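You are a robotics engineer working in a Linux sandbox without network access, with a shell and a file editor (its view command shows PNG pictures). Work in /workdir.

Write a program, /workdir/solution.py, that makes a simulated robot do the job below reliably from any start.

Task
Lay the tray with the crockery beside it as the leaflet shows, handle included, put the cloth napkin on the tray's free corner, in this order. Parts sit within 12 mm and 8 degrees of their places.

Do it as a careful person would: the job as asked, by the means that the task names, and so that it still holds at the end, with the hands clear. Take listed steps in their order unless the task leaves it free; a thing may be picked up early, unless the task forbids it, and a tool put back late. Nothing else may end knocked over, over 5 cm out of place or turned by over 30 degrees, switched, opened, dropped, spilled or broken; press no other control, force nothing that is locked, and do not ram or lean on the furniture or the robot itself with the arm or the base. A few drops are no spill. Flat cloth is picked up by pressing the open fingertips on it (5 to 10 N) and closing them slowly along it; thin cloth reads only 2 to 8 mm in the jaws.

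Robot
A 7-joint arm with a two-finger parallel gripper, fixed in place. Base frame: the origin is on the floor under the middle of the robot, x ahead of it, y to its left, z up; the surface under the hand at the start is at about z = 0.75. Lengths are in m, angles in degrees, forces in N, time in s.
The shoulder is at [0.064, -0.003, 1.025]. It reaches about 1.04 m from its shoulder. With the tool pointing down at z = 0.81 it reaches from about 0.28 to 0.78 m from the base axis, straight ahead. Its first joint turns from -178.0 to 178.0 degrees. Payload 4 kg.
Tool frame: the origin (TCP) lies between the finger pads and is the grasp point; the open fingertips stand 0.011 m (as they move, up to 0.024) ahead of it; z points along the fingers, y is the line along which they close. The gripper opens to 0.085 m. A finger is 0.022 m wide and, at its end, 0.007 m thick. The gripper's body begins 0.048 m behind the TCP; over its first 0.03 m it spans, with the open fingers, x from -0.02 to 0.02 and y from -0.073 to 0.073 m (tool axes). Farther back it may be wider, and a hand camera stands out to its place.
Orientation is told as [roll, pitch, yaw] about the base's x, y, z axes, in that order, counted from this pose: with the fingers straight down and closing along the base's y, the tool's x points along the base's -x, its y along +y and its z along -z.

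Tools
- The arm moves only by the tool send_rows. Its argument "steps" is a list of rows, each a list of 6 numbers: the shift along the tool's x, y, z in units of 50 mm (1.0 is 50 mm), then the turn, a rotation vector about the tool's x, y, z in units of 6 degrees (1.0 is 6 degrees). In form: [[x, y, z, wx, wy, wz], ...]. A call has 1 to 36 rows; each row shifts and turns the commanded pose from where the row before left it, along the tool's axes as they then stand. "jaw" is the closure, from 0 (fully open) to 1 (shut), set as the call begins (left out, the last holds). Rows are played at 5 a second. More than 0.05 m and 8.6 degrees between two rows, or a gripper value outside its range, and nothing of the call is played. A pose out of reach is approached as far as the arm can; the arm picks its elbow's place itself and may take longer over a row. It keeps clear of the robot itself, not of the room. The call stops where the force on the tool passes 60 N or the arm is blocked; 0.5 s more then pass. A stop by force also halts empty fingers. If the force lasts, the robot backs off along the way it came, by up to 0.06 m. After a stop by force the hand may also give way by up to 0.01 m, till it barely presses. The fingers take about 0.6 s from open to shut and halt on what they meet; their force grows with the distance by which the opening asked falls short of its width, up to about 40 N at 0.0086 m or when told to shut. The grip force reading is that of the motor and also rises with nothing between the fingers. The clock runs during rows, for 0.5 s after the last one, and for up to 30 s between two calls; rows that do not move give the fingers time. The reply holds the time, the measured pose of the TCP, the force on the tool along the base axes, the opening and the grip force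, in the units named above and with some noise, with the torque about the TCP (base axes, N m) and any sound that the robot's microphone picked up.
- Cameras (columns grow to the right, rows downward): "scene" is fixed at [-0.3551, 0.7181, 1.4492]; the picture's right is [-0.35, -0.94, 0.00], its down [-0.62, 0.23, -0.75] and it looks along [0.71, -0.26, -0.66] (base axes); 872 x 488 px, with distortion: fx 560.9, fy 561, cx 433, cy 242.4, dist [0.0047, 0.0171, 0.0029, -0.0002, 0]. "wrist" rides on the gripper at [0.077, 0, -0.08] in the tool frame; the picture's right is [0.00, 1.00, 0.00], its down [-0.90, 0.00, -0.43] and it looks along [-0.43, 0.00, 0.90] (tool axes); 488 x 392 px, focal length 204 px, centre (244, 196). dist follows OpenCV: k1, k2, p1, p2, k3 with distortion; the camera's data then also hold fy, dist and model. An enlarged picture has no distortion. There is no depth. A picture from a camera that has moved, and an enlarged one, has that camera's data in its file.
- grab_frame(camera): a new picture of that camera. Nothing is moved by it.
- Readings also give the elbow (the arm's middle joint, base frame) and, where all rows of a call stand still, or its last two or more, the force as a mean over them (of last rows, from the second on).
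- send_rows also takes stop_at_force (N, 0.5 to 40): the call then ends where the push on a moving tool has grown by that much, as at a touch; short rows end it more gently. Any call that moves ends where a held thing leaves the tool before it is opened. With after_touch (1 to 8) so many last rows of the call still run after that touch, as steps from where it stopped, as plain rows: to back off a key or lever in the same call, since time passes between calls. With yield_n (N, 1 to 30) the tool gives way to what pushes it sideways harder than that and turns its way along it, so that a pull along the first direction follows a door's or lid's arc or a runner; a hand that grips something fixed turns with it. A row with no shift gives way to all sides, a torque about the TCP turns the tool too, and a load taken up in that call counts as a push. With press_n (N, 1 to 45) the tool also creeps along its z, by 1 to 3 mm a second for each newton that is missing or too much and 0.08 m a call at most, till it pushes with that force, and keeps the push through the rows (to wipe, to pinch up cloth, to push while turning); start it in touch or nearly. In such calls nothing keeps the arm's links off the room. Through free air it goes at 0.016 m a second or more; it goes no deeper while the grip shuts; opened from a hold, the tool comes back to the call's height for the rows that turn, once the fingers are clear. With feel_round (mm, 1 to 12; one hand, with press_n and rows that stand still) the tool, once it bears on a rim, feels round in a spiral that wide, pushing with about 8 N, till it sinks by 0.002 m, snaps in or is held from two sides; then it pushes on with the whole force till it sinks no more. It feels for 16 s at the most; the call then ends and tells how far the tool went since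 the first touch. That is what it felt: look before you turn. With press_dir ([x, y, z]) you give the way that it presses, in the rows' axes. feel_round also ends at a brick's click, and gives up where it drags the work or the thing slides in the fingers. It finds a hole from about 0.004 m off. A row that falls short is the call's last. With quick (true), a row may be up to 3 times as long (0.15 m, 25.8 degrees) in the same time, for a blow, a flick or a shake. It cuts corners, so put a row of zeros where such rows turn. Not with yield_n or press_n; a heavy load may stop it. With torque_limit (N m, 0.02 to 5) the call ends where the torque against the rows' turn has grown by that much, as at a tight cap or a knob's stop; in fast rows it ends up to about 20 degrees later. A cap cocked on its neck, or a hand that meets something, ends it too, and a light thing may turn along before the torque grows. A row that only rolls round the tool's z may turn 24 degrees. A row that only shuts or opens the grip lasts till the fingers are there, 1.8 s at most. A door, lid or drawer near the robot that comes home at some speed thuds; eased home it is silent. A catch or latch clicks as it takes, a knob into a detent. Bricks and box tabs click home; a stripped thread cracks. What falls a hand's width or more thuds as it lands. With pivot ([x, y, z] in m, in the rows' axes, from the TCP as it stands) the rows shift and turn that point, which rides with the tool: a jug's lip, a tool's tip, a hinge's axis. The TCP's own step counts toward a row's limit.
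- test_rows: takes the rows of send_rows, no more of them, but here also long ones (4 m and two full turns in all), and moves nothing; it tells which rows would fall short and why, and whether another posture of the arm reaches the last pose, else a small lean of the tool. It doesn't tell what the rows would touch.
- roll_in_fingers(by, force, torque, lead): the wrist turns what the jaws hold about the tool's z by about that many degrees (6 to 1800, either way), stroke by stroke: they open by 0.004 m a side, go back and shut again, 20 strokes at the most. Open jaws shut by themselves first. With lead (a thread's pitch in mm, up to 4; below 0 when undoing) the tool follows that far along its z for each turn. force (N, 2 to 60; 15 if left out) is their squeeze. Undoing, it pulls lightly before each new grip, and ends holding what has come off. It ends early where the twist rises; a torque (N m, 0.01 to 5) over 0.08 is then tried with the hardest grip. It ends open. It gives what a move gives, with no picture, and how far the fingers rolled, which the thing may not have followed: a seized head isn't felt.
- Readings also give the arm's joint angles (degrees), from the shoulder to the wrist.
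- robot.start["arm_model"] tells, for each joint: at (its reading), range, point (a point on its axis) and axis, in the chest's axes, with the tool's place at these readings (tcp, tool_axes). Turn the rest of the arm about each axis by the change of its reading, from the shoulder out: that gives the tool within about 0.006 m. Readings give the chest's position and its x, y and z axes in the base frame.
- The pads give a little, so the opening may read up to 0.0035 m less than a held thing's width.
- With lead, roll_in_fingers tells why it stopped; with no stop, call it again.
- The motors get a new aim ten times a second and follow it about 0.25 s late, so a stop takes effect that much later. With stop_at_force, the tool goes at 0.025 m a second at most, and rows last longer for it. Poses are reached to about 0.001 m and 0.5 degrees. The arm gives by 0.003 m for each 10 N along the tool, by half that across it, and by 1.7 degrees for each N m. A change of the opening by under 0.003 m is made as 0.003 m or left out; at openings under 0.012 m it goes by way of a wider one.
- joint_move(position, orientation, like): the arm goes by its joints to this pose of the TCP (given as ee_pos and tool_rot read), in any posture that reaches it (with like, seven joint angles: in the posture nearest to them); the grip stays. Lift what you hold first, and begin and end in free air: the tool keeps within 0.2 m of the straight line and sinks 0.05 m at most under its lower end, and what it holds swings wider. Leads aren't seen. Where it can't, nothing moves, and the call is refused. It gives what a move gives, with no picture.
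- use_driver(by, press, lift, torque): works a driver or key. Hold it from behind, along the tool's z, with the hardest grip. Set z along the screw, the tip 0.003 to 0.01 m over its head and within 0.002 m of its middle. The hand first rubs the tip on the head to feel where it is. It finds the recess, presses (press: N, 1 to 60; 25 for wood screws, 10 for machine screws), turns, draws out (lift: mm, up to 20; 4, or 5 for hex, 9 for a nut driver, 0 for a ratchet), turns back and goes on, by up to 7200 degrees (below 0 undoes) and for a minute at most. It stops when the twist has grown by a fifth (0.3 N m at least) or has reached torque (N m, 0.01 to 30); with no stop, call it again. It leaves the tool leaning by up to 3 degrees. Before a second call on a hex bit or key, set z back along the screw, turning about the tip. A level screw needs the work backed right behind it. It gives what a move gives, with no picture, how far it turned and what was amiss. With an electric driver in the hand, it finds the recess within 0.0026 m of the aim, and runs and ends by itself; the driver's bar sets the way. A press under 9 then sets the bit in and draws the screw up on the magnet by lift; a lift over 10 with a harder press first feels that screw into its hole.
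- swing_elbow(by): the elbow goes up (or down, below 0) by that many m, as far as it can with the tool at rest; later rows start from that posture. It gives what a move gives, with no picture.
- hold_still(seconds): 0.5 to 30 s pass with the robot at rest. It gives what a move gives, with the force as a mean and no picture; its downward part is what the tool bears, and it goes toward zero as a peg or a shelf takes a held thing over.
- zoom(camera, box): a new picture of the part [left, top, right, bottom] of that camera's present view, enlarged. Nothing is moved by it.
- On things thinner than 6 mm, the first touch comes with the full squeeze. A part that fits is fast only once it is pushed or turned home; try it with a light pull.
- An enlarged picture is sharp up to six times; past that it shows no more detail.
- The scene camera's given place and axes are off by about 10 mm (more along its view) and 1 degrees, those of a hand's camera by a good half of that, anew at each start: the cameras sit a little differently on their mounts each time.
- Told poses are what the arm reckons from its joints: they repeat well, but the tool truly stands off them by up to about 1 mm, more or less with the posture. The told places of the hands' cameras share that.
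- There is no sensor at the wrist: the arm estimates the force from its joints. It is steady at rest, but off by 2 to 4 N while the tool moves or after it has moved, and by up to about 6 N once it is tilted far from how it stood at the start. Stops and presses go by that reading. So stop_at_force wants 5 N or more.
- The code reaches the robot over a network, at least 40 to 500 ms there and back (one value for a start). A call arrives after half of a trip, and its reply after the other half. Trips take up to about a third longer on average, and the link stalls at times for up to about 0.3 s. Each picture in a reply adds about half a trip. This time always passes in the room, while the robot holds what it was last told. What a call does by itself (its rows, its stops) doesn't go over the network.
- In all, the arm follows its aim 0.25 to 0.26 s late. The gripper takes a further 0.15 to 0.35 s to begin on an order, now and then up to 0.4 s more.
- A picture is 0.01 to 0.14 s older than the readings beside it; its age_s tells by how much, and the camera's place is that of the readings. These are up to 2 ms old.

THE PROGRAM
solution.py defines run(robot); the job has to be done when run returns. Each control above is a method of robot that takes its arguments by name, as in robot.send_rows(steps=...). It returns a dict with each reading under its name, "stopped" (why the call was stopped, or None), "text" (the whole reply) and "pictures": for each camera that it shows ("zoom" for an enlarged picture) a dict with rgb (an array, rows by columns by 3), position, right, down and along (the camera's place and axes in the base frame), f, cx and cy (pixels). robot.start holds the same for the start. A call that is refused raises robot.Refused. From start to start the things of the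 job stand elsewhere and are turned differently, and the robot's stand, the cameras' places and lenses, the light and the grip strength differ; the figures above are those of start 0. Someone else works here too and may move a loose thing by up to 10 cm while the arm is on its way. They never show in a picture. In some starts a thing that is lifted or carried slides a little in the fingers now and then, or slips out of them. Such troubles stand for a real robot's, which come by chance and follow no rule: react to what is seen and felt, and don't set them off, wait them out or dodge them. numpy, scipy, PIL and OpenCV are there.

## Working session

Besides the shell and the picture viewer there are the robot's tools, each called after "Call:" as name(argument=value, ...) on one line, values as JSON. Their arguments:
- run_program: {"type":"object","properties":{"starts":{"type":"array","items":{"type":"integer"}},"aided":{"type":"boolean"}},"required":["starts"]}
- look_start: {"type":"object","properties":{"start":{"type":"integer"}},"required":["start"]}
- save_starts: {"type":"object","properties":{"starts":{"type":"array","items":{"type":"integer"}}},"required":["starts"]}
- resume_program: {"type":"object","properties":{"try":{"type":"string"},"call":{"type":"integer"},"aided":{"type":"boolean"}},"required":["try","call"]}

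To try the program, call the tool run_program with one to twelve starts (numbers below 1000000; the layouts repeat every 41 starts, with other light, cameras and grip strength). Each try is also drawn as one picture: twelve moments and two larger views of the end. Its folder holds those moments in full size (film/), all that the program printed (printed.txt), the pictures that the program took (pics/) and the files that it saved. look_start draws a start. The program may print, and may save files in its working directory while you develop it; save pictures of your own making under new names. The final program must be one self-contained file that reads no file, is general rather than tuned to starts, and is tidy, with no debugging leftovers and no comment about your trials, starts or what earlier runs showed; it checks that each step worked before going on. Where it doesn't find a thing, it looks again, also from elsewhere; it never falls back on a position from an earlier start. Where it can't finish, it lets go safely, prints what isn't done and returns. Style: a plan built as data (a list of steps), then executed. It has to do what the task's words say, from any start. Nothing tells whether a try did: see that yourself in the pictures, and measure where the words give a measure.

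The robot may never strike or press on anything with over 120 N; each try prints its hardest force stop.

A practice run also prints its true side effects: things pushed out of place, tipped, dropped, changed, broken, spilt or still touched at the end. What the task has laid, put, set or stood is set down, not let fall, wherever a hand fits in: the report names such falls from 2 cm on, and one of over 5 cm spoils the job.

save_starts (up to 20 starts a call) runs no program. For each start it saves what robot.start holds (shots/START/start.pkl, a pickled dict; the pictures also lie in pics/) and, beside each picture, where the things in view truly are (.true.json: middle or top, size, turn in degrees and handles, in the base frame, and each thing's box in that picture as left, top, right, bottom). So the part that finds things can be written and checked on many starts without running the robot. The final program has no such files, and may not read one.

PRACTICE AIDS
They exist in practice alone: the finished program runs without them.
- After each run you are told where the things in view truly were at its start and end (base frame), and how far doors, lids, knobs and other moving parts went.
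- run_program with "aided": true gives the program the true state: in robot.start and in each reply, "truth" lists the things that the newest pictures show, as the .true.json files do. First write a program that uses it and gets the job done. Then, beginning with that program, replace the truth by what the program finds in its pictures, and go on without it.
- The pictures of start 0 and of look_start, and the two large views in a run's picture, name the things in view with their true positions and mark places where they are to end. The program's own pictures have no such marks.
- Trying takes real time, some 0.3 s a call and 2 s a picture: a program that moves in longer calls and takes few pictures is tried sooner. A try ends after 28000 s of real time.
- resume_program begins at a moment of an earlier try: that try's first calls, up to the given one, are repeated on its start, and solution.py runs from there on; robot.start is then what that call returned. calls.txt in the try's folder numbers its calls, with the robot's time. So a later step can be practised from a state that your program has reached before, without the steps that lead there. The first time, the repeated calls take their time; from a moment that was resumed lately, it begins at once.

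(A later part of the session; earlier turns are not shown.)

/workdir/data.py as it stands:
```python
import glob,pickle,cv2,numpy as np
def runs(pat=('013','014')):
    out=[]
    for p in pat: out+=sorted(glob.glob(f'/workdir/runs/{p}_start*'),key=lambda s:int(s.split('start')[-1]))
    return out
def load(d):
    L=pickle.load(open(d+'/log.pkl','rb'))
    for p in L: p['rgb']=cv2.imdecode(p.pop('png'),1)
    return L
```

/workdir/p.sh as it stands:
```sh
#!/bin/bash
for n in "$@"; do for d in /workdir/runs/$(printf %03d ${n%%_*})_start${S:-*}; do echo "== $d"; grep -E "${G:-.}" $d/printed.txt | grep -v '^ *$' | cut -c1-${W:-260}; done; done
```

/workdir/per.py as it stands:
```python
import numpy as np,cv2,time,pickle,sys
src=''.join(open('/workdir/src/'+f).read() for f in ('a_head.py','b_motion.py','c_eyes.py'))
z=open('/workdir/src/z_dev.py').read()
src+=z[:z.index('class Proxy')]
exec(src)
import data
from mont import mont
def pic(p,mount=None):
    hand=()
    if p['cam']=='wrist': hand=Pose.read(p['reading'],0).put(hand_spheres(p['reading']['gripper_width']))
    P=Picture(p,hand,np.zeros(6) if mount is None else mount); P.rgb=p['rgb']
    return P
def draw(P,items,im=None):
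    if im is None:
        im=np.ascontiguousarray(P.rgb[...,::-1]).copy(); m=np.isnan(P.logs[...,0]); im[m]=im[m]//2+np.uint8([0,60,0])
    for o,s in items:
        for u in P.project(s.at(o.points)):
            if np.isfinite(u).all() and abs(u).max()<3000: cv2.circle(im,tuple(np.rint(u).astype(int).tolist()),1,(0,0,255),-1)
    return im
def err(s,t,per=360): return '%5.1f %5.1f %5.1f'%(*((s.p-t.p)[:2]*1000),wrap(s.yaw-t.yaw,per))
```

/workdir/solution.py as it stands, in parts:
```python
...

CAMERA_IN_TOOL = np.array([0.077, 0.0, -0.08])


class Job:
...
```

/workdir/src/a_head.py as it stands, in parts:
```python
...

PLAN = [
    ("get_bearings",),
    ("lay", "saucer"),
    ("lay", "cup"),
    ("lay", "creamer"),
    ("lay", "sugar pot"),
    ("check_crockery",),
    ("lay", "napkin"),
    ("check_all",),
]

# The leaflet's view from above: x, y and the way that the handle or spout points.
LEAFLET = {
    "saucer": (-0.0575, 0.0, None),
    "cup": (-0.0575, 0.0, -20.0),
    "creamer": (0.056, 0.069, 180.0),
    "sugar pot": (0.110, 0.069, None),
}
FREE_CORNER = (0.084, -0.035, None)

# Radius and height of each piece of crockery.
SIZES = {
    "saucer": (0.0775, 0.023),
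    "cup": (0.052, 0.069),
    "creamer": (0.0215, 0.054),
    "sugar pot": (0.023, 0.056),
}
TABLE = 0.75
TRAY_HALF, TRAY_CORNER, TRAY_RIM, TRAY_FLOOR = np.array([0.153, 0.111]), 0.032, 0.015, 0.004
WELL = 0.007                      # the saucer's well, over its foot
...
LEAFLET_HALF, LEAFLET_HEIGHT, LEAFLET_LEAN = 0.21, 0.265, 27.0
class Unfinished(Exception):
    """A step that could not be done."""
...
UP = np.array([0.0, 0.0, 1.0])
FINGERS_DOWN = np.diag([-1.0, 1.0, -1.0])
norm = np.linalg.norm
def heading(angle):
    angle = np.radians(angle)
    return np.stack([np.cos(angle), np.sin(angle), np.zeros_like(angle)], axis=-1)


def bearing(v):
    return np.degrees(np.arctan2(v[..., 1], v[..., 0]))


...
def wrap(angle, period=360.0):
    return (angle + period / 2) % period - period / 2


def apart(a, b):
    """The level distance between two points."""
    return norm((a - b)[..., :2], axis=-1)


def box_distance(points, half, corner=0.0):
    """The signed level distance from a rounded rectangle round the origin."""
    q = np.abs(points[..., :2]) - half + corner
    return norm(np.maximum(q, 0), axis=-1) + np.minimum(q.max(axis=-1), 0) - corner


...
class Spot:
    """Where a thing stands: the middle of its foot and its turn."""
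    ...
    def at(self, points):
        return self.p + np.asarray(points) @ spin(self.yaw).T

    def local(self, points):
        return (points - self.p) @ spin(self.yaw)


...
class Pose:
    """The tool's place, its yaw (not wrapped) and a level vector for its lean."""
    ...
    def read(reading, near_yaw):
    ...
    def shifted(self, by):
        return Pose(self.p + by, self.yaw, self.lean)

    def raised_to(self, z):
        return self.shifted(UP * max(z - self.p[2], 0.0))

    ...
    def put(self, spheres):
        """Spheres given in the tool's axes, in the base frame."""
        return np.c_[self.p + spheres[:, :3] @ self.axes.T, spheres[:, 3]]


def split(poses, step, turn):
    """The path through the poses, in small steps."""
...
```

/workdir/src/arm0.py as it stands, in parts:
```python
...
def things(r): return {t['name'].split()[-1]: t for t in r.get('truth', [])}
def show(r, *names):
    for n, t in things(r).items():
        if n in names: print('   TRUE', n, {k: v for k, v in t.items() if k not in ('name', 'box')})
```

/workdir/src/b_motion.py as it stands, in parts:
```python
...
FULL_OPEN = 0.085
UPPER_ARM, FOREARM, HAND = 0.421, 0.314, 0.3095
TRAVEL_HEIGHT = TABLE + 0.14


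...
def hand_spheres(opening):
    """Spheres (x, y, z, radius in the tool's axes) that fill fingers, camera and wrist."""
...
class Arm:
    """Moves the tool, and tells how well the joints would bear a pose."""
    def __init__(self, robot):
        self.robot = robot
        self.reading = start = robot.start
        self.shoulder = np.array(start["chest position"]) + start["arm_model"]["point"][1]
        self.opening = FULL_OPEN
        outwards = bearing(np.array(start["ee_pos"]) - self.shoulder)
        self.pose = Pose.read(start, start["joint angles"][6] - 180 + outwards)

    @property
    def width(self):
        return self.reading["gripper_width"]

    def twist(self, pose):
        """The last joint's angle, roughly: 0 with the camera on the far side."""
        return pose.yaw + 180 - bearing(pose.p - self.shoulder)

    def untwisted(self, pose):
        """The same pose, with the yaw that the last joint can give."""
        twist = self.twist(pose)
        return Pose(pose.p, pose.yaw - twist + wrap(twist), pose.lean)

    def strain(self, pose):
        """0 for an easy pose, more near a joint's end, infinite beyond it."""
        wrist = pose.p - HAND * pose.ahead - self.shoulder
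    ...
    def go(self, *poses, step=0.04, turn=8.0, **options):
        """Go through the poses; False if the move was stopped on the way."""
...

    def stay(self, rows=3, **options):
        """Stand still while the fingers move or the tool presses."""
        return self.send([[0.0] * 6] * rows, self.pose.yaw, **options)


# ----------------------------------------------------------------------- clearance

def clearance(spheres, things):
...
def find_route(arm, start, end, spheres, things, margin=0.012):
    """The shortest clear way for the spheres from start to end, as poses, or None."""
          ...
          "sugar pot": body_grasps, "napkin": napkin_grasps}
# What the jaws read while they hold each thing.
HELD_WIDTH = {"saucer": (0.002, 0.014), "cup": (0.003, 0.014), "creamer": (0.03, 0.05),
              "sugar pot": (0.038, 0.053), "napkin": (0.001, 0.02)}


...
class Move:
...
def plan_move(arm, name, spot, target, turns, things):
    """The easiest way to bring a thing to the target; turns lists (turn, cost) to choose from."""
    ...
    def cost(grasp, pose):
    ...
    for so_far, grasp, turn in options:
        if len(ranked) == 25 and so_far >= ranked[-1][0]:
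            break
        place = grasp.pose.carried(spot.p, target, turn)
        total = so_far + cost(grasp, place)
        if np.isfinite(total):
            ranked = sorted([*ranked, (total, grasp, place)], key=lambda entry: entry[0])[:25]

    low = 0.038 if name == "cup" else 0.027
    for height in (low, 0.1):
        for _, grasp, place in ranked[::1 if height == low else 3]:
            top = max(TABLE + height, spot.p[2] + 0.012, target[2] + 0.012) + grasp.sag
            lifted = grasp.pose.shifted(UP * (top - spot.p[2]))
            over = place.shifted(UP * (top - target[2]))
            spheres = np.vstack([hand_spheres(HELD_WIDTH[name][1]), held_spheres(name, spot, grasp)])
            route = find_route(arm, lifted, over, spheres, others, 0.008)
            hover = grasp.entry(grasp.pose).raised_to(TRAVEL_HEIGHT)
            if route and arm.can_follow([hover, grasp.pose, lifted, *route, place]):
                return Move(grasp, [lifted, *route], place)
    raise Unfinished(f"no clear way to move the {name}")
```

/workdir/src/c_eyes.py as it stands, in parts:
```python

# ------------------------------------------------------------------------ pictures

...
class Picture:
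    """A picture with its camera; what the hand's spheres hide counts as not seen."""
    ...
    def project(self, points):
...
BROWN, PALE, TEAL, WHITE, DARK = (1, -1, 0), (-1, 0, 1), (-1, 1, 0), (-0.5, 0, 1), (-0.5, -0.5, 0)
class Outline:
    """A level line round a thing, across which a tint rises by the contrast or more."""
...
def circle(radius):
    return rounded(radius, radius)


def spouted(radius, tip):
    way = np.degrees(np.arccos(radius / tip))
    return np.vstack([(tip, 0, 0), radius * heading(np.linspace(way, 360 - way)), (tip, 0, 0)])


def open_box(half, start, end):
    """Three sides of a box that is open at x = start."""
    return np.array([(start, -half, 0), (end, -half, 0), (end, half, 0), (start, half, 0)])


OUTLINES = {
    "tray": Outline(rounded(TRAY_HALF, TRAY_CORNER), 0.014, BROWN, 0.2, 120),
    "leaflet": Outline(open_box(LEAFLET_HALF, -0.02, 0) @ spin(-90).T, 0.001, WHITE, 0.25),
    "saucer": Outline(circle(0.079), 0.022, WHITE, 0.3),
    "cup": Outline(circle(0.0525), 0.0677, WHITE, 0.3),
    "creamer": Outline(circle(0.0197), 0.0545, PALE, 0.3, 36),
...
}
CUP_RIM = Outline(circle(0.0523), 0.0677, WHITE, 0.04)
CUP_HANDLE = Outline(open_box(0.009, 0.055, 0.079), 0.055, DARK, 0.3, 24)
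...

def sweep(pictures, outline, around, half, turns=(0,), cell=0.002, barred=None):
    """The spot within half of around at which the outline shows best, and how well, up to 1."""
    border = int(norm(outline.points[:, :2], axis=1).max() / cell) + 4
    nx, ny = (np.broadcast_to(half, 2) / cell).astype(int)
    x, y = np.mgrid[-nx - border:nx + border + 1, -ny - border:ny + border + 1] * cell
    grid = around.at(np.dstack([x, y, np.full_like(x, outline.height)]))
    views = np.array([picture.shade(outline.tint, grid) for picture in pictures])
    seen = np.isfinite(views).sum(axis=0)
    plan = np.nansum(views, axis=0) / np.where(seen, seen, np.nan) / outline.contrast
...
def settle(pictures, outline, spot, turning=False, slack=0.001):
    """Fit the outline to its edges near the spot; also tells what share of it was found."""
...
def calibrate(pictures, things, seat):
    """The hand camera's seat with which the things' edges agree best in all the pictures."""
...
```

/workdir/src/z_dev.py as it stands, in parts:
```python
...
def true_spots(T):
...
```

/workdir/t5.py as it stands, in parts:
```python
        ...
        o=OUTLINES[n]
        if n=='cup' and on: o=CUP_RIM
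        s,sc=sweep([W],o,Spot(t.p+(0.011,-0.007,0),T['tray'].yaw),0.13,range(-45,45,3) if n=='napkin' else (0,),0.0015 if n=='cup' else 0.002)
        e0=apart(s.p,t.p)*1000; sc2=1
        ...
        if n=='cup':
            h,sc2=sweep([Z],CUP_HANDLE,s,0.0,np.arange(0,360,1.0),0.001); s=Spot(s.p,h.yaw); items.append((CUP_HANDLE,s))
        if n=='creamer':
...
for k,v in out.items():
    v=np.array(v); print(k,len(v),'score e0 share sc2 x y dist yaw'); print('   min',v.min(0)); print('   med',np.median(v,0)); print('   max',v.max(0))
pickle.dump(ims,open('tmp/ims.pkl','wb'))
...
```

View /workdir/tmp/a.png

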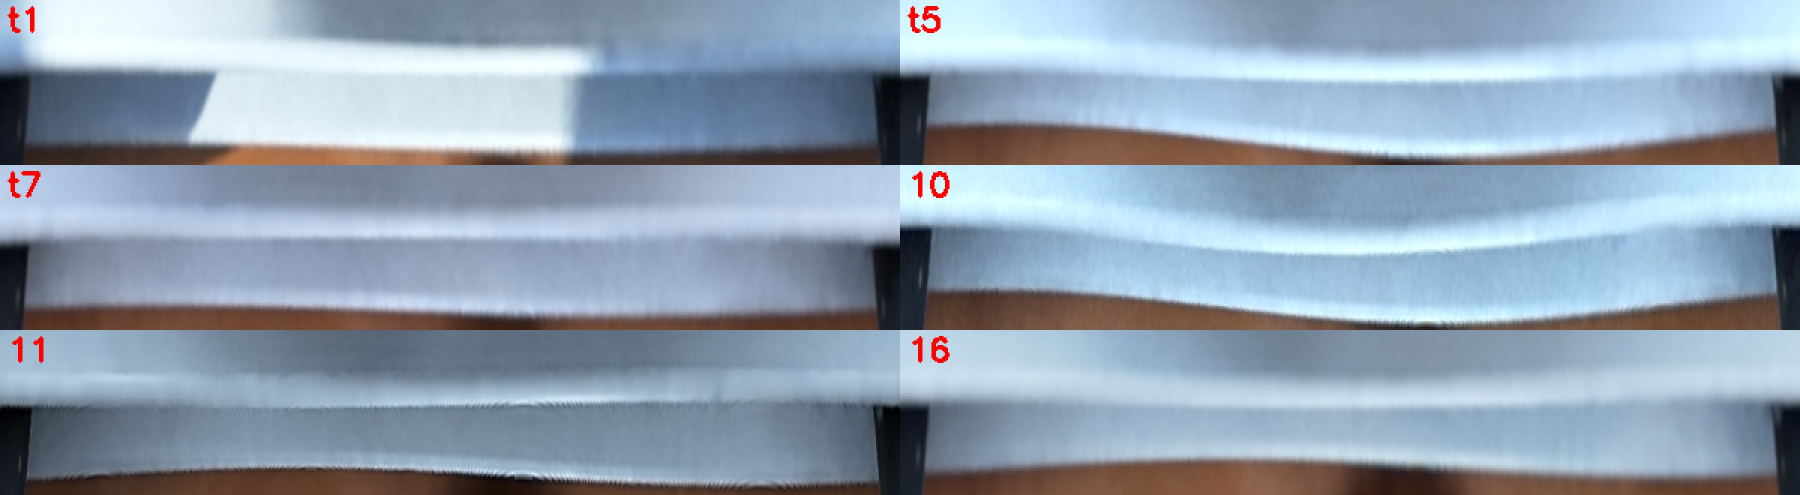

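```bash
cd /workdir && python3 - <<'EOF'
s=open('src/c_eyes.py').read()
a=s.index('def spouted'); b=s.index('def open_box')
s=s[:a]+'''def spouted(radius, spout):
    way = np.arange(-180.0, 181)
    return heading(way) * (radius + spout * np.exp(-(way[:, None] / 19) ** 2))


'''+s[b:]
a=s.index('CUP_RIM ='); b=s.index('def sweep')
s=s[:a]+'''CUP_OVER_SAUCER = Outline(circle(0.0523), 0.0677, (2, -1, 0), 0.08)
CUP_HANDLE = Outline(open_box(0.0103, 0.057, 0.0755), 0.057, DARK, 0.4, 24)
CREAMER_RIM = Outline(spouted(0.0197, 0.0042), 0.0545, PALE, 0.3, 120)


'''+s[b:]
open('src/c_eyes.py','w').write(s)
s=open('t5.py').read()
s=s.replace('o=CUP_RIM','o=CUP_OVER_SAUCER').replace("np.arange(0,360,1.0),0.001)","np.arange(0,360,0.5),0.0007)").replace("0.0015 if n=='cup' else 0.002","0.002")
s=s.replace("    v=np.array(v);","    if k[0] not in('cup','creamer'): continue\n    v=np.array(v);")
open('t5.py','w').write(s)
EOF
python3 t5.py; cat > t8.py <<'EOF'
from per import *
M=pickle.load(open('tmp/true_mounts.pkl','rb')); M.update(pickle.load(open('tmp/mounts.pkl','rb')))
out={}
for d in data.runs():
    if d not in M: continue
    L=data.load(d)
    for i,p in enumerate(L):
        if not p['tag'].startswith('entry'): continue
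        n=p['tag'][6:]; t=true_spots(L[i-2]['truth'])[n]; now=true_spots(p['truth'])[n]
        if n=='sugar pot' and p['truth']['pot']['tilt']>3: continue
        P=pic(p,M[d]); o=OUTLINES[n]; on=t.p[2]>0.752
        s,sc=sweep([P],o,t,0.012,(0,),0.0015)
        if n=='cup' and on: s,sc=max((s,sc),sweep([P],CUP_OVER_SAUCER,t,0.012,(0,),0.0015),key=lambda e:e[1])
        moved=apart(t.p,now.p)>0.004
        out.setdefault((n,'moved' if moved else 'on' if on else ''),[]).append('%.0f/%.2f'%(apart(s.p,t.p)*1000,sc))
for k,v in out.items(): print(k,*v)
EOF
python3 t8.py
```

```text
('cup', np.False_) 20 score e0 share sc2 x y dist yaw
   min [ 0.92  0.87  1.    0.83 -2.19 -0.73  0.4  -1.  ]
   med [ 1.    1.49  1.    0.96 -0.39  0.34  0.91  0.  ]
   max [1.   2.17 1.   1.   0.9  1.38 2.2  0.5 ]
('cup', np.True_) 21 score e0 share sc2 x y dist yaw
   min [   0.6     1.37    0.17    0.2    -1.07  -12.72    0.18 -124.5 ]
   med [ 0.94  1.86  0.98  0.92  0.13 -0.95  1.01  0.  ]
   max [  1.   116.02   1.     0.96 116.25  68.51 116.94   1.  ]
('creamer', np.False_) 20 score e0 share sc2 x y dist yaw
   min [ 0.95  1.19  0.97  1.   -1.48 -0.57  0.07 -0.81]
   med [ 0.99  1.73  1.    1.   -0.42  0.48  0.83  0.27]
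   max [1.   3.61 1.   1.   0.76 1.62 1.84 1.46]
('creamer', np.True_) 18 score e0 share sc2 x y dist yaw
   min [ 0.95  1.37  1.    1.   -0.93 -0.55  0.31 -1.25]
   med [ 0.99  1.86  1.    1.   -0.1   0.72  0.96 -0.14]
   max [1.   3.64 1.   1.   1.04 2.52 2.55 1.12]
('saucer', '') 3/0.87 1/1.00 5/0.92 0/0.97 2/0.80 3/0.98 1/0.75 4/0.90 2/0.83 0/0.88 3/0.93 4/0.83 5/0.74 2/0.78 3/0.67 5/0.71 5/0.75
('cup', '') 0/1.00 2/1.00 0/1.00 3/1.00 0/1.00 1/1.00 2/1.00 1/0.98 0/1.00 2/0.98 1/1.00 1/1.00 5/0.80 2/0.98 2/1.00 2/1.00 2/1.00
('cup', 'on') 1/0.78 2/0.87 2/0.77 0/0.80
('creamer', 'moved') 8/0.17 12/0.06 13/0.07
('creamer', '') 2/1.00 2/0.99 1/1.00 1/0.99 2/0.98 1/1.00 3/0.98 3/1.00 2/0.99 2/0.98 0/0.97 2/1.00 2/1.00 2/0.98 2/0.99 4/0.99 2/0.95
('sugar pot', '') 2/1.00 1/1.00 1/1.00 2/0.99 2/0.99 1/1.00 2/1.00 0/1.00 2/1.00 2/1.00 0/1.00 2/0.99 2/0.99 2/1.00 2/0.99 0/1.00 1/1.00
('cup', 'moved') 14/0.05 13/0.09
('saucer', 'on') 5/0.70
('creamer', 'on') 3/1.00
```

```bash
cd /workdir && ls runs/014_start9 runs/014_start9/film | tr '\n' ' '; echo; ls runs/014_start9/pics | head -5; tail -3 runs/014_start9/calls.txt | cut -c1-200; grep -h "STOP" runs/01[34]_*/printed.txt | awk '{s=$0; sub(/.*STOP/,"",s); print $2,$3,$4,$5,$6, substr(s,1,20)}' | sed 's/t=[0-9]*//; s/\[[0-9.,]*//' | sort | uniq -c; grep -h -B3 -A6 "in napkin" runs/011_start0/printed.txt | cut -c1-170 | head -30
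```

```text
runs/014_start9: calls.txt film film.png log.pkl pics printed.txt solution.py  runs/014_start9/film: 00_0s.png 01_16s.png 02_33s.png 03_48s.png 04_67s.png 05_79s.png 06_96s.png 07_106s.png 08_132s.png 09_150s.png 10_177s.png 11_193s.png 
000_scene.json
000_scene.png
000_wrist.json
000_wrist.png
001_zoom.json
128 191.6 s grab_frame
129 192.2 s zoom
130 192.8 s zoom
      5 down creamer  n=7   stopped in row 7: t
     11 down cup  n=8   stopped in row 8: t
      4 down sugar pot  n=7  stopped in row 7: t
      1 lift sugar pot  n=3  stopped in row 3: t
```

```bash
cd /workdir && cp src/b_motion.py src/b_motion0.py && cp src/a_head.py src/a_head0.py && python3 - <<'EOF'
s=open('src/a_head.py').read()
a=s.index('PLAN = ['); b=s.index("# The leaflet's view")
s=s[:a]+'''PLAN = [
    ("survey", "table"),
    ("lay", "saucer"),
    ("lay", "cup"),
    ("lay", "creamer"),
    ("lay", "sugar pot"),
    ("check", "saucer", "cup", "creamer", "sugar pot"),
    ("lay", "napkin"),
    ("check", "saucer", "cup", "creamer", "sugar pot"),
    ("withdraw", "hand"),
]

'''+s[b:]
s=s.replace('''FREE_CORNER = (0.084, -0.035, None)
''','''FREE_CORNER = (0.084, -0.035, None)
# How far and how much turned a piece may measure: when just laid, and at the most.
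SNUG, PASSABLE = (0.0045, 3.5), (0.009, 6.0)
NAPKIN_SLACK = 0.012
ATTEMPTS = 7
''')
open('src/a_head.py','w').write(s)

s=open('src/b_motion.py').read()
s=s.replace('''    def twist(self, pose):''','''    @property
    def gripping(self):
        return self.reading["grip_force"] > 6 and self.width > self.opening + 0.001

    def is_at(self, pose):
        return norm(self.pose.p - pose.p) < 0.006 and norm(self.pose.axes - pose.axes) < 0.08

    def twist(self, pose):''')
s=s.replace('''    def stay(self, rows=3''','''    def swing(self, pose):
        """Go to a high pose by the joints, and arrive with the elbow up."""
        turn = Rotation.from_matrix(pose.axes @ FINGERS_DOWN).as_euler("xyz", degrees=True)
        like = [bearing(pose.p - self.shoulder), 30, 0, 70, 0, 70, self.twist(pose)]
        try:
            self.reading = self.robot.joint_move(position=pose.p.tolist(), orientation=turn.tolist(),
                                                 like=np.array(like).tolist())
        except self.robot.Refused:
            return self.go(pose)
        self.pose = Pose.read(self.reading, pose.yaw)
        return not self.reading["stopped"]

    def stay(self, rows=3''')
s=s.replace('''# ----------------------------------------------------------------------- clearance
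''','''def pose_to_view(arm, point, height, twist=0):
    """An easy pose with the hand's camera at that height over the point, or nearly over it."""
    way = bearing(point - arm.shoulder)
    options = []
    for short, lean in itertools.product((0, 0.03, 0.06, 0.1, 0.15), (8, 14, 20, 26, 32)):
        pose = Pose(point + UP * height - heading(way) * short, way - 180 + twist, heading(way) * lean)
        pose = pose.shifted(-pose.axes @ CAMERA_IN_TOOL)
        options.append((arm.strain(pose) + (lean / 15) ** 2 + short / 0.005, pose))
    return min(options, key=lambda option: option[0])[1]


# ----------------------------------------------------------------------- clearance
''')
s=s.replace('''TRAVEL_HEIGHT = TABLE + 0.14
''','''CAMERA_IN_TOOL = np.array([0.077, 0.0, -0.08])
TRAVEL_HEIGHT = TABLE + 0.14
''')
s=s.replace('''# What the jaws read while they hold each thing.
HELD_WIDTH = {"saucer": (0.002, 0.014), "cup": (0.003, 0.014), "creamer": (0.03, 0.05),
              "sugar pot": (0.038, 0.053), "napkin": (0.001, 0.02)}
''','''# The opening that is asked to hold each thing, and the most that the jaws read when they do.
# Jaws that lose a pot stay too wide to catch it by its knob or rim.
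GRIPS = {"saucer": (0.0, 0.014), "cup": (0.0, 0.014), "creamer": (0.03, 0.049),
         "sugar pot": (0.034, 0.052), "napkin": (0.0, 0.02)}
''')
s=s.replace("HELD_WIDTH[name][1]","GRIPS[name][1]")
s=s.replace('''    low = 0.038 if name == "cup" else 0.027
''','''    low = 0.038 if name in ("saucer", "cup") else 0.028
''')
open('src/b_motion.py','w').write(s)
EOF
cat > src/d_eyes.py <<'EOF'


# ------------------------------------------------------------------------ the eyes

class Eyes:
    """Takes the pictures, and keeps the spots of the things that they showed."""

    def __init__(self, robot, arm):
        self.robot, self.arm = robot, arm
        self.seat = np.zeros(6)
        self.things = {}

    def hand(self):
        return self.arm.pose.put(hand_spheres(self.arm.width))

    def scene(self):
        return Picture(self.robot.grab_frame(camera="scene")["pictures"]["scene"])

    def wide(self):
        data = self.robot.grab_frame(camera="wrist")["pictures"]["wrist"]
        return Picture(data, self.hand(), self.seat)

    def enlarged(self, wide, middle, radius):
        pixels = wide.project(middle + circle(radius))
        size = wide.logs.shape[1::-1]
        box = np.clip([np.nanmin(pixels, axis=0), np.nanmax(pixels, axis=0)], 0, size)
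        reply = self.robot.zoom(camera="wrist", box=box.astype(int).ravel().tolist())
        return Picture(reply["pictures"]["zoom"], self.hand(), self.seat)

    def find_tray(self, pictures):
        """Search all within reach for the tray; its y axis points away from the robot."""
        spot, score = sweep(pictures, OUTLINES["tray"], Spot(UP * TABLE), 0.95, range(0, 180, 4), 0.007)
        if score < 0.7:
            return False
        facing = bearing(spot.p) - 90
        self.things["tray"] = Spot(spot.p, facing + wrap(spot.yaw - facing, 180))
        return True

    def follow_tray(self, pictures, slack=0.003):
        """Note where the tray stands now, if enough of it shows and it has moved."""
        outline, old = OUTLINES["tray"], self.things["tray"]
        spot, score = sweep(pictures, outline, old, 0.12, range(-16, 17, 2), 0.004)
        if score < 0.6:
            return False
        spot, share = settle(pictures, outline, spot, True, 0.0015)
        if share > 0.6 and (apart(spot.p, old.p) > slack or abs(spot.yaw - old.yaw) > 400 * slack):
            self.things["tray"] = spot
        return True

    def find_leaflet(self, pictures):
        tray = self.things["tray"]
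        spot, score = sweep(pictures, OUTLINES["leaflet"], Spot(tray.at((0, 0.22, 0)), tray.yaw),
                            (0.25, 0.12), range(-20, 21), 0.003)
        if score > 0.6:
            self.things["leaflet"] = spot
        return score > 0.6

    def learn_seat(self, pictures, names):
        """Correct the hand camera's seat by these things; the pictures come back corrected."""
        marks = {name: self.things[name] for name in names if name in self.things}
        self.seat = calibrate(pictures, marks, self.seat)
        return [Picture(*picture.source, self.seat) for picture in pictures]

    def standing(self, name, spot):
        """The spot, at the height of what it stands on."""
        on_tray = box_distance(self.things["tray"].local(spot.p), TRAY_HALF) < 0
        height = TABLE + TRAY_FLOOR * on_tray
        if name == "cup" and self.over_saucer(spot.p):
            height = self.things["saucer"].p[2] + WELL
        return Spot(np.r_[spot.p[:2], height], spot.yaw)

    def over_saucer(self, point):
        return "saucer" in self.things and apart(point, self.things["saucer"].p) < 0.06

    def search(self, pictures, name, seen):
        """Where a loose thing shows best, away from the leaflet and those already seen."""
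        tray = self.things["tray"]

        def barred(points):
            x, y, _ = np.moveaxis(self.things["leaflet"].local(points), -1, 0)
            taken = (y > 0) & (np.abs(x) < LEAFLET_HALF + y)
            for other, spot in seen.items():
                if other in SIZES and (name, other) != ("cup", "saucer"):
                    taken |= apart(points, spot.p) < SIZES[other][0] + 0.01
            return taken

        turns = range(-45, 45, 5) if name == "napkin" else (0,)
        spot, score = sweep(pictures, OUTLINES[name], Spot(tray.at((0, -0.07, 0.002)), tray.yaw),
                            (0.52, 0.3), turns, 0.003 if name == "napkin" else 0.002, barred)
        if name == "cup" and score < 0.75 and "saucer" in seen:
            middle = Spot(seen["saucer"].p + UP * WELL)
            spot, _ = sweep(pictures, CUP_OVER_SAUCER, middle, 0.04, cell=0.0015)
            spot, score = sweep(pictures, CUP_HANDLE, spot, 0.003, range(0, 360, 3), 0.0015)
            score += 0.15
        elif name == "cup":
            spot = sweep(pictures, CUP_HANDLE, spot, 0, range(0, 360, 3))[0]
        return self.standing(name, spot) if score > 0.7 else None

    def glance(self, pictures):
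        """The rough spots of all loose things in the pictures; notes those that are new or moved."""
        seen = {}
        for name in ("sugar pot", "saucer", "cup", "creamer", "napkin"):
            spot = self.search(pictures, name, seen)
            if spot is not None:
                seen[name] = spot
                if name not in self.things or apart(spot.p, self.things[name].p) > 0.02:
                    self.things[name] = spot
        return seen

    def measure(self, wide, name, rough):
        """A thing's exact spot from an enlarged picture; None if it does not show there."""
        radius, height = SIZES.get(name, (0.08, 0.0))
        picture = [self.enlarged(wide, rough.p + UP * height, radius * 1.25 + 0.022)]
        if name == "napkin":
            spot, share = settle(picture, OUTLINES[name], rough, True, 0.005)
        elif name == "creamer":
            spot, _ = settle(picture, OUTLINES[name], rough)
            spot, _ = sweep(picture, CREAMER_RIM, spot, 0.001, range(0, 360, 3), 0.0004)
            spot, share = settle(picture, CREAMER_RIM, spot, True, 0.0007)
        elif name == "cup":
            rim = CUP_OVER_SAUCER if self.over_saucer(rough.p) else OUTLINES[name]
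            spot, share = settle(picture, rim, sweep(picture, rim, rough, 0.006, cell=0.001)[0])
            spot, score = sweep(picture, CUP_HANDLE, spot, 0, np.arange(0, 360, 0.5), 0.0007)
            share = min(share + 0.1, score)
        else:
            spot, share = settle(picture, OUTLINES[name], rough)
        return self.standing(name, spot) if share > 0.55 else None

    def still_there(self, name):
        """Whether a new picture shows the thing where it was measured."""
        known, picture = self.things[name], [self.wide()]
        outlines = [OUTLINES[name]] + [CUP_OVER_SAUCER] * (name == "cup")
        spot, score = max((sweep(picture, outline, known, 0.015, cell=0.0015) for outline in outlines),
                          key=lambda match: match[1])
        return score > 0.4 and apart(spot.p, known.p) < (0.006 if name in ("creamer", "sugar pot") else 0.009)
EOF
cat > src/e_job.py <<'EOF'


# ------------------------------------------------------------------------- the job

# Views in the tray's axes: x, y, the camera's height and the wrist's twist.
SURVEY_VIEWS = [(0.1, -0.06, 0.36, -90), (0.0, -0.06, 0.4, 0), (-0.1, -0.06, 0.36, 90)]
LOOKOUTS = [(0.0, -0.04), (-0.27, -0.06), (0.27, -0.06), (0.0, -0.2), (-0.38, -0.18), (0.38, -0.18)]


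class Job:
    def __init__(self, robot):
        self.arm = Arm(robot)
        self.eyes = Eyes(robot, self.arm)
        self.things = self.eyes.things

    # -- getting about

    def travel(self, goal, opening=FULL_OPEN):
        """Go up, across above the crockery and down to the goal, with an empty hand."""
        arm = self.arm
        for height in TRAVEL_HEIGHT + np.array([0, 0.08, 0.16]):
            start, end = arm.pose.raised_to(height), goal.raised_to(height)
            route = find_route(arm, start, end, hand_spheres(FULL_OPEN), self.things)
            if route:
                break
        else:
            raise Unfinished("no clear way for the hand")
        risen = arm.is_at(start) or arm.go(start, step=0.03)
        if not (risen and arm.go(*route, opening=opening)
                and (arm.is_at(goal) or arm.go(goal, step=0.02))):
            raise Unfinished("the arm was stopped on its way")

    def look_down(self, point, height):
        self.travel(pose_to_view(self.arm, np.r_[point[:2], TABLE], height))
        picture = self.eyes.wide()
        self.eyes.follow_tray([picture])
        return picture

    # -- finding things

    def survey(self, _):
        """Find the tray, the leaflet and the loose things, and learn how the hand's camera sits."""
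        arm, eyes = self.arm, self.eyes
        ahead = bearing(arm.pose.p)
        for turn in (None, 0, 50, -50, 100, -100):
            if turn is not None:
                arm.swing(pose_to_view(arm, heading(wrap(ahead + turn)) * 0.45 + UP * TABLE, 0.44))
            if not (eyes.find_tray([eyes.scene()]) or eyes.find_tray([eyes.wide()])):
                continue
            pictures = []
            for x, y, height, twist in SURVEY_VIEWS:
                pose = pose_to_view(arm, self.things["tray"].at((x, y, 0)), height, twist)
                if arm.go(pose) if pictures else arm.swing(pose):
                    pictures.append(eyes.wide())
            if len(pictures) < len(SURVEY_VIEWS) or not eyes.follow_tray(pictures, 0):
                continue
            pictures = eyes.learn_seat(pictures, ["tray"])
            if eyes.follow_tray(pictures, 0) and eyes.find_leaflet(pictures):
                eyes.glance(pictures)
                pictures = eyes.learn_seat(pictures, ["tray", "saucer", "cup", "creamer"])
                eyes.follow_tray(pictures, 0)
                return
        raise Unfinished("the tray with its leaflet was not found")

    def find(self, name):
        """Measure a thing from straight above; where it is not there, look from elsewhere."""
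        height = 0.31 if name in ("saucer", "cup") else 0.25
        points = [self.things[name].p] if name in self.things else []
        for point in points + [self.things["tray"].at((x, y, 0)) for x, y in LOOKOUTS]:
            for _ in range(3):
                picture = self.look_down(point, height)
                spot = self.eyes.glance([picture]).get(name)
                if spot is None:
                    break
                if apart(spot.p, point) < 0.03:
                    exact = self.eyes.measure(picture, name, spot)
                    if exact is not None:
                        self.things[name] = exact
                        return exact
                point = spot.p
        raise Unfinished(f"the {name} was not found standing on the table or the tray")

    # -- laying

    def goal(self, name):
        """Where the thing's foot belongs, and the way that it is to point."""
        tray = self.things["tray"]
        x, y, way = LEAFLET.get(name, FREE_CORNER)
        target = self.things["saucer"].p + UP * WELL if name == "cup" else tray.at((x, y, TRAY_FLOOR))
        return target, None if way is None else tray.yaw + way

    def in_place(self, name, spot, limits):
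        target, way = self.goal(name)
        distance, angle = (NAPKIN_SLACK + limits[0], 0) if name == "napkin" else limits
        return apart(spot.p, target) < distance and (way is None or abs(wrap(way - spot.yaw)) < angle)

    def turns(self, name, spot, way):
        """The turns that a move may give the thing, each with its cost."""
        if name == "napkin":
            return [(wrap(self.things["tray"].yaw - spot.yaw, 90), 0)]
        if way is None:
            return [(turn, (turn / 90) ** 2) for turn in range(-135, 136, 15)]
        turn = wrap(way - spot.yaw)
        parts = [(turn * part, 12 - 6 * part) for part in (0.7, 0.5, 0.3, 0) if abs(turn) > 30]
        return [(turn, 0), (turn - np.sign(turn) * 360, 2), *parts]

    def lay(self, name, limits=SNUG):
        """Move the thing until it measures in its place."""
        for attempt in range(ATTEMPTS + 1):
            spot = self.find(name)
            if self.in_place(name, spot, limits if attempt < 4 else PASSABLE):
                return
            if attempt == ATTEMPTS or name == "saucer" and "cup" in self.things \
                    and self.eyes.over_saucer(self.things["cup"].p):
                break
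            target, way = self.goal(name)
            move = plan_move(self.arm, name, spot, target, self.turns(name, spot, way), self.things)
            if self.pick(name, move.grasp):
                if self.carry(name, move):
                    self.things[name] = Spot(target, spot.yaw + move.place.yaw - move.grasp.pose.yaw)
                else:
                    shift = (self.arm.pose.p - move.grasp.pose.p) * (1, 1, 0)
                    self.things[name] = Spot(spot.p + shift, spot.yaw)
        raise Unfinished(f"the {name} is not in its place")

    def check(self, *names):
        for name in names:
            self.lay(name, PASSABLE)

    def withdraw(self, _):
        self.travel(pose_to_view(self.arm, self.things["tray"].at((0, -0.12, 0)), 0.35))

    # -- handling

    def holds(self, name):
        return self.arm.gripping and self.arm.width < GRIPS[name][1]

    def pick(self, name, grasp):
        """Take hold of the thing, unless it is seen or felt to be elsewhere."""
        arm = self.arm
        entry = grasp.entry(grasp.pose)
        self.travel(entry, grasp.opening)
        if not (arm.is_at(entry) and self.eyes.still_there(name)):
            return False
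        if name == "napkin":
            arm.go(grasp.pose.shifted(-UP * 0.004), step=0.005, stop_at_force=5)
            arm.stay(press_n=7)
            for opening in (0.03, 0.015, 0.0):
                arm.stay(2, opening=opening, press_n=7)
        elif arm.go(grasp.pose, step=0.005, stop_at_force=10):
            arm.stay(4, opening=GRIPS[name][0])
        if self.holds(name):
            return True
        self.let_go(name, grasp)
        return False

    def carry(self, name, move):
        """Bring the held thing to its place and set it down; False if it ended elsewhere."""
        arm, (lifted, *way) = self.arm, move.route
        arrived = arm.go(lifted, step=0.01) and self.holds(name) \
            and arm.go(*way, step=0.016, turn=5) and self.holds(name) and arm.is_at(way[-1])
        if arrived:
            self.set_down(name, move.place)
        elif arm.gripping:
            self.set_down(name, arm.pose.shifted(UP * (move.grasp.pose.p[2] - arm.pose.p[2])))
        self.let_go(name, move.grasp)
        return arrived

    def set_down(self, name, place):
        """Lower the held thing until it is borne."""
        arm = self.arm
        if name == "saucer":
            # It hangs aslant and levels out only after its foot has touched.
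            arm.go(place.shifted(UP * 0.002), step=0.005, stop_at_force=20)
            return
        for force in (6, 10):
            arm.go(place.shifted(-UP * 0.003), step=0.004, stop_at_force=force)
            if arm.pose.p[2] < place.p[2] + 0.004 or not arm.gripping:
                break

    def let_go(self, name, grasp):
        arm = self.arm
        if name == "napkin" and arm.gripping:
            # Opening under a light press smooths the pinched fold out again.
            for opening in (0.015, 0.03, 0.05):
                arm.stay(3, opening=opening, press_n=4)
        else:
            arm.stay(4, opening=grasp.opening)
        arm.go(grasp.entry(arm.pose), step=0.01)


def run(robot):
    job = Job(robot)
    for done, (step, *names) in enumerate(PLAN):
        try:
            getattr(job, step)(*names)
        except (Unfinished, robot.Refused) as trouble:
            print(f"Stopped: {trouble}.")
            print("Not done:", "; ".join(f"{step} {', '.join(names)}" for step, *names in PLAN[done:]))
            return
    print("The tray is laid and the napkin lies on its free corner.")
EOF
cat > src/z_dev.py <<'EOF'


# ---- development harness
import pickle, time, traceback
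NAMES = {'saucer': 'saucer', 'cup': 'cup', 'creamer': 'creamer', 'pot': 'sugar pot', 'napkin': 'napkin', 'tray': 'tray', 'leaflet': 'leaflet', 'corner': 'corner'}
def true_spots(T):
    out = {}
    for k, t in T.items():
        if k not in NAMES: continue
        n = NAMES[k]; p = np.array(t.get('centre', t.get('top')), float); yaw = t.get('yaw', 0.0)
        if n in SIZES: p[2] -= SIZES[n][1] / 2; p[2] = max(p[2], TABLE) if t['tilt'] < 3 else p[2]
        if n == 'cup': p -= heading(yaw) * 0.0145
        if n == 'creamer': yaw += 180
        if n == 'napkin':
            c = np.array(t['corners'], np.float32)[:, :2].copy(); (x, y), _, a = cv2.minAreaRect(c)
            ty = T['corner']['yaw'] if 'corner' in T else -44; yaw = ty + wrap(a - ty, 90); p[2] = TABLE if p[2] < 0.755 else 0.754
        if n == 'tray': p[2] = TABLE
        if n == 'leaflet': p[2] = TABLE; p -= heading(yaw + 90) * 0.0965
        out[n] = Spot(p, yaw)
    c = out.pop('corner', None)
    if c is not None and 'tray' not in out:
        out['tray'] = Spot(c.at((-0.082, 0.0345, -0.004)), c.yaw)
    if 'leaflet' not in out and 'tray' in out: out['leaflet'] = Spot(out['tray'].at((0, 0.13, 0)), out['tray'].yaw)
    return out
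class Proxy:
    def __init__(s, robot):
        s.robot = robot; s.start = robot.start; s.Refused = robot.Refused; s.tag = 'start'; s.log = []; s.last = robot.start; s.T = {}; s.n = 0; s.out = open('trace.txt', 'w'); s.eyes = None
        s.note(robot.start, 'start')
    def say(s, *a): print(*a, file=s.out, flush=True)
    def note(s, r, kind, kw=None):
        for t in r.get('truth') or []:
            k = t['name'].split()[-1]; o = s.T.get(k); c = t.get('centre', t.get('top'))
            if k not in NAMES: continue
            if o is not None and (norm(np.subtract(c, o.get('centre', o.get('top')))) > 0.0025 or abs(wrap(t.get('yaw', 0) - o.get('yaw', 0))) > 2 or abs(t.get('tilt', 0) - o.get('tilt', 0)) > 2):
                s.say('     true', k, o.get('centre', o.get('top')), '->', c, 'yaw', o.get('yaw'), '->', t.get('yaw'), 'tilt', t.get('tilt'), '@', s.tag)
            s.T[k] = t
        for cam, p in (r.get('pictures') or {}).items():
            p = dict(p); rgb = p.pop('rgb')
            s.log.append(dict(p, png=cv2.imencode('.png', rgb)[1], cam=(kw or {}).get('camera', cam), zoom=cam == 'zoom', tag=s.tag, call=s.n, truth=dict(s.T), reading={k: s.last[k] for k in ('ee_pos', 'tool_rot', 'gripper_width')},
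                              seat=None if s.eyes is None else s.eyes.seat, things=None if s.eyes is None else {k: (v.p, v.yaw) for k, v in s.eyes.things.items()}))
    def __getattr__(s, name):
        def call(**kw):
            try: r = getattr(s.robot, name)(**kw)
            except s.Refused as e: s.say('REFUSED', name, e); raise
            s.n += 1
            if 'ee_pos' in r and name not in ('grab_frame', 'zoom'):
                s.last = r
                extra = [k + ':' + str(v) for k, v in r.items() if not k.startswith(('mean', 'stopped')) and k not in ('text', 'time', 'ee_pos', 'tool_rot', 'force', 'ft_torque', 'gripper_width', 'grip_force', 'joint angles', 'elbow', "joints allow a turn about the tool's z of", 'chest position', 'chest axes', 'truth', 'pictures')]
                s.say(s.n, s.tag, 't=%.0f' % r['time'], 'n=%d' % len(kw.get('steps', [])), r['ee_pos'], 'F', r['force'], 'w', r['gripper_width'], 'g', r['grip_force'], 'q', [int(q) for q in r['joint angles']], ('STOP ' + r['stopped'][:60]) if r['stopped'] else '', ('EXTRA ' + str(extra)[:200]) if extra else '')
            if name == 'test_rows' and 'would fall short' in r: s.say('   TEST', r['text'][:150])
            s.note(r, name, kw)
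            return r
        return call
def _watch(cls, meth, show=None, tag=False):
    f = getattr(cls, meth)
    def g(self, *a, **k):
        R = self.arm.robot; R.eyes = getattr(self, 'eyes', self)
        if tag: R.tag = meth + ' ' + a[0]
        r = f(self, *a, **k)
        if show: R.say(meth.upper(), show(self, a, r))
        return r
    setattr(cls, meth, g)
def _vs(R, name, spot):
    if spot is None: return 'None'
    t = true_spots(R.T).get(name); s = '%s %.1f' % (spot.p.round(4).tolist(), wrap(spot.yaw))
    return s if t is None else s + ' err %.1f mm %.1f deg' % (apart(spot.p, t.p) * 1000, wrap(spot.yaw - t.yaw, 360 if name in ('cup', 'creamer', 'tray', 'leaflet') else 90 if name == 'napkin' else 1e-3))
_watch(Job, 'survey', lambda s, a, r: 'seat %s %s\n   ' % ((s.eyes.seat[:3] * 1000).round(1), np.degrees(s.eyes.seat[3:]).round(2)) + '\n   '.join(n + ' ' + _vs(s.arm.robot, n, v) for n, v in s.things.items()), True)
_watch(Job, 'find', lambda s, a, r: a[0] + ' ' + _vs(s.arm.robot, a[0], r) + ' off %.1f mm %.1f deg' % (apart(r.p, s.goal(a[0])[0]) * 1000, wrap((s.goal(a[0])[1] or r.yaw) - r.yaw)) + ' tray ' + _vs(s.arm.robot, 'tray', s.things['tray']), True)
_watch(Job, 'pick', lambda s, a, r: (a[0], r, 'lean', a[1].pose.lean.round().tolist(), 'cost %.1f' % a[1].cost), True)
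_watch(Job, 'carry', lambda s, a, r: (a[0], r, 'turn %.0f' % (a[1].place.yaw - a[1].grasp.pose.yaw), 'lift %.3f' % (a[1].route[0].p[2] - a[1].grasp.pose.p[2])), True)
_watch(Job, 'set_down', None, True); _watch(Job, 'let_go', None, True)
_watch(Eyes, 'glance', lambda s, a, r: ' '.join(n[:3] + ('' if n not in true_spots(s.robot.T) else ':%.0f' % (apart(v.p, true_spots(s.robot.T)[n].p) * 1000)) for n, v in r.items()))
_watch(Eyes, 'measure', lambda s, a, r: 'ok' if r else 'FAILED')
_watch(Eyes, 'still_there', lambda s, a, r: (a[0], r))
_run = run
def run(robot):
    proxy = Proxy(robot); t = time.time()
    try: _run(proxy)
    finally:
        pickle.dump(proxy.log, open('log.pkl', 'wb')); proxy.say('real %.0f s' % (time.time() - t))
EOF
cat > build.sh <<'EOF'
#!/bin/bash
# ./build.sh final | dev [extra python line]
cd /workdir
if [ "$1" = final ]; then cat src/a_head.py src/b_motion.py src/c_eyes.py src/d_eyes.py src/e_job.py > solution.py
else (cat src/a_head.py src/b_motion.py src/c_eyes.py src/d_eyes.py src/e_job.py src/z_dev.py; echo "$2") > solution.py; fi
python3 -c "import solution"
EOF
chmod +x build.sh; sed -i "s/'b_motion.py','c_eyes.py')/'b_motion.py','c_eyes.py','d_eyes.py')/" per.py; sed -i 's/printed.txt/trace.txt/' p.sh; ./build.sh dev
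```

```text
(no output)
```

Call:
run_program(starts=[15,13], aided=true)

```text
start 15: the program ran to its end; ended at 138 s after 79 calls; force stops 0; side effects: none; picture: runs/015_start15/film.png
truly, at the start (base frame, m): saucer middle [0.716, 0.294, 0.761], turned -52.0 degrees; coffee cup middle [0.331, 0.56, 0.784], turned -128.0 degrees; steel creamer middle [0.203, 0.614, 0.777], turned -61.0 degrees; small sugar pot middle [0.592, 0.161, 0.778], turned -44.0 degrees; cloth napkin middle [0.473, 0.322, 0.752], its own corners [[0.395, 0.33, 0.751], [0.401, 0.316, 0.753], [0.403, 0.322, 0.753], [0.4, 0.325, 0.755]], 28% lying open; tray's free corner top [0.591, 0.402, 0.754], turned -44.0 degrees
truly, at the end (base frame, m): saucer middle [0.519, 0.521, 0.765], turned -22.0 degrees; coffee cup middle [0.525, 0.508, 0.796], turned -64.0 degrees; steel creamer middle [0.646, 0.494, 0.781], turned -45.0 degrees; small sugar pot middle [0.592, 0.161, 0.778], turned -44.0 degrees; cloth napkin middle [0.473, 0.322, 0.752], its own corners [[0.395, 0.33, 0.751], [0.401, 0.316, 0.753], [0.403, 0.322, 0.753], [0.4, 0.325, 0.755]], 28% lying open; tray's free corner top [0.591, 0.402, 0.754], turned -44.0 degrees; wooden tray middle [0.556, 0.483, 0.757], turned -44.0 degrees
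Stopped: the creamer was not found standing on the table or the tray.
Not done: lay creamer; lay sugar pot; check saucer, cup, creamer, sugar pot; lay napkin; check saucer, cup, creamer, sugar pot; withdraw hand

start 13: the program ran to its end; ended at 209 s after 99 calls; force stops 0; side effects: none; picture: runs/015_start13/film.png
truly, at the start (base frame, m): saucer middle [0.683, 0.302, 0.761], turned 129.0 degrees; coffee cup middle [0.281, 0.704, 0.784], turned 86.0 degrees; steel creamer middle [0.149, 0.553, 0.777], turned -53.0 degrees; small sugar pot middle [0.502, 0.209, 0.778], turned -61.0 degrees; cloth napkin middle [0.403, 0.322, 0.752], its own corners [[0.324, 0.33, 0.751], [0.331, 0.316, 0.753], [0.332, 0.322, 0.753], [0.33, 0.325, 0.755]], 28% lying open; tray's free corner top [0.52, 0.401, 0.754], turned -44.0 degrees; wooden tray middle [0.485, 0.483, 0.757], turned -44.0 degrees
truly, at the end (base frame, m): saucer middle [0.445, 0.523, 0.765], turned 156.0 degrees; coffee cup middle [0.454, 0.512, 0.796], turned -61.0 degrees; steel creamer middle [0.574, 0.493, 0.781], turned -43.0 degrees; small sugar pot middle [0.502, 0.209, 0.778], turned -61.0 degrees; cloth napkin middle [0.403, 0.322, 0.752], its own corners [[0.324, 0.33, 0.751], [0.331, 0.316, 0.753], [0.332, 0.322, 0.753], [0.33, 0.325, 0.755]], 28% lying open; tray's free corner top [0.52, 0.401, 0.754], turned -44.0 degrees; wooden tray middle [0.485, 0.483, 0.757], turned -44.0 degrees
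Stopped: the creamer was not found standing on the table or the tray.
Not done: lay creamer; lay sugar pot; check saucer, cup, creamer, sugar pot; lay napkin; check saucer, cup, creamer, sugar pot; withdraw hand
```

```bash
cd /workdir && G="^[A-Z ]|STOP|EXTRA|^2 " S=15 W=190 ./p.sh 15 | head -70
```

```text
== /workdir/runs/015_start15
2 survey table t=13 n=0 [0.5302, 0.4662, 1.0308] F [0.2, -0.3, -1.3] w 0.0851 g 0.0 q [52, 46, 24, 40, -17, 86, -89]  
GLANCE sug:5 sau:2 cup:1 cre:3 nap:2
SURVEY seat [ 3.4  1.3 -8.8] [ 0.12  0.02 -0.4 ]
   tray [0.5567, 0.4829, 0.75] -44.0 err 0.7 mm -0.0 deg
   leaflet [0.6302, 0.6388, 0.75] -53.5 err 11.9 mm 0.5 deg
   sugar pot [0.5903, 0.1661, 0.75] -44.5 err 5.4 mm 0.0 deg
   saucer [0.7137, 0.2944, 0.75] -44.5 err 2.4 mm 0.0 deg
   cup [0.3394, 0.5727, 0.75] -125.5 err 1.4 mm 2.5 deg
   creamer [0.2033, 0.6168, 0.75] -44.5 err 2.9 mm -163.5 deg
   napkin [0.4723, 0.3242, 0.75] -49.5 err 2.3 mm -2.4 deg
GLANCE sug:3 sau:1 nap:5
MEASURE ok
FIND saucer [0.7154, 0.2942, 0.75] -44.0 err 0.7 mm -0.0 deg off 303.7 mm 0.0 deg tray [0.5567, 0.4829, 0.75] -44.0 err 0.7 mm -0.0 deg
STILL_THERE ('saucer', np.True_)
PICK ('saucer', True, 'lean', [0.0, 56.0, 0.0], 'cost 0.0')
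     true saucer [0.717, 0.295, 0.763] -> [0.717, 0.291, 0.806] yaw -52.0 -> -51.0 tilt 14 @ carry saucer
     true saucer [0.717, 0.291, 0.806] -> [0.518, 0.52, 0.81] yaw -51.0 -> -21.0 tilt 13 @ carry saucer
     true saucer [0.518, 0.52, 0.81] -> [0.518, 0.523, 0.769] yaw -21.0 -> -21.0 tilt 6 @ set_down saucer
20 let_go saucer t=46 n=4 [0.5581, 0.4523, 0.7949] F [-0.9, -1.5, -2.1] w 0.0201 g 0.2 q [13, 77, -18, 47, -40, 74, 28]  EXTRA ["out of reach, approached as far as the arm can:row 1 (row 1: 
     true saucer [0.519, 0.522, 0.768] -> [0.519, 0.521, 0.765] yaw -21.0 -> -22.0 tilt 0 @ let_go saucer
CARRY ('saucer', np.True_, 'turn 30', 'lift 0.062')
GLANCE sau:1 cup:1 cre:1 nap:4
MEASURE ok
FIND saucer [0.5177, 0.5215, 0.754] -44.0 err 1.3 mm -0.0 deg off 2.7 mm 0.0 deg tray [0.5567, 0.4829, 0.75] -44.0 err 0.7 mm -0.0 deg
GLANCE sau:1 cup:1 cre:3 nap:6
MEASURE ok
FIND cup [0.3394, 0.5711, 0.75] -127.5 err 0.6 mm 0.5 deg off 185.1 mm 63.5 deg tray [0.5567, 0.4829, 0.75] -44.0 err 0.7 mm -0.0 deg
STILL_THERE ('cup', np.True_)
PICK ('cup', True, 'lean', [6.0, -5.0, 0.0], 'cost 0.2')
     true cup [0.331, 0.56, 0.784] -> [0.331, 0.56, 0.823] yaw -128.0 -> -128.0 tilt 0 @ carry cup
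     true cup [0.331, 0.56, 0.823] -> [0.524, 0.507, 0.824] yaw -128.0 -> -65.0 tilt 1 @ carry cup
     true cup [0.524, 0.507, 0.824] -> [0.525, 0.509, 0.796] yaw -65.0 -> -64.0 tilt 1 @ set_down cup
CARRY ('cup', np.True_, 'turn 64', 'lift 0.038')
GLANCE sug:7 sau:1 cup:1 cre:1 nap:4
MEASURE ok
FIND cup [0.5174, 0.5213, 0.761] -64.0 err 1.3 mm 0.0 deg off 0.4 mm -0.0 deg tray [0.5567, 0.4829, 0.75] -44.0 err 0.7 mm -0.0 deg
GLANCE cre:3
MEASURE ok
FIND creamer [0.2028, 0.6133, 0.75] 119.8 err 0.7 mm 0.8 deg off 458.1 mm 16.2 deg tray [0.5567, 0.4829, 0.75] -44.0 err 0.7 mm -0.0 deg
STILL_THERE ('creamer', np.True_)
PICK ('creamer', True, 'lean', [18.0, -0.0, 0.0], 'cost 1.0')
     true creamer [0.204, 0.613, 0.777] -> [0.203, 0.613, 0.805] yaw -61.0 -> -61.0 tilt 0 @ carry creamer
     true creamer [0.203, 0.613, 0.805] -> [0.602, 0.378, 0.805] yaw -61.0 -> -47.0 tilt 0 @ carry creamer
     true creamer [0.602, 0.378, 0.805] -> [0.645, 0.495, 0.803] yaw -47.0 -> -44.0 tilt 0 @ carry creamer
     true creamer [0.645, 0.495, 0.803] -> [0.646, 0.494, 0.781] yaw -44.0 -> -45.0 tilt 0 @ set_down creamer
CARRY ('creamer', np.True_, 'turn 16', 'lift 0.028')
GLANCE sug:339 nap:2
GLANCE sug:6 cre:289 nap:4
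GLANCE sug:2 nap:1
GLANCE sau:1
GLANCE sug:3 cre:260
GLANCE sug:3 nap:2
GLANCE cre:311 nap:2
GLANCE sug:2 nap:1
GLANCE 
GLANCE sug:5
```

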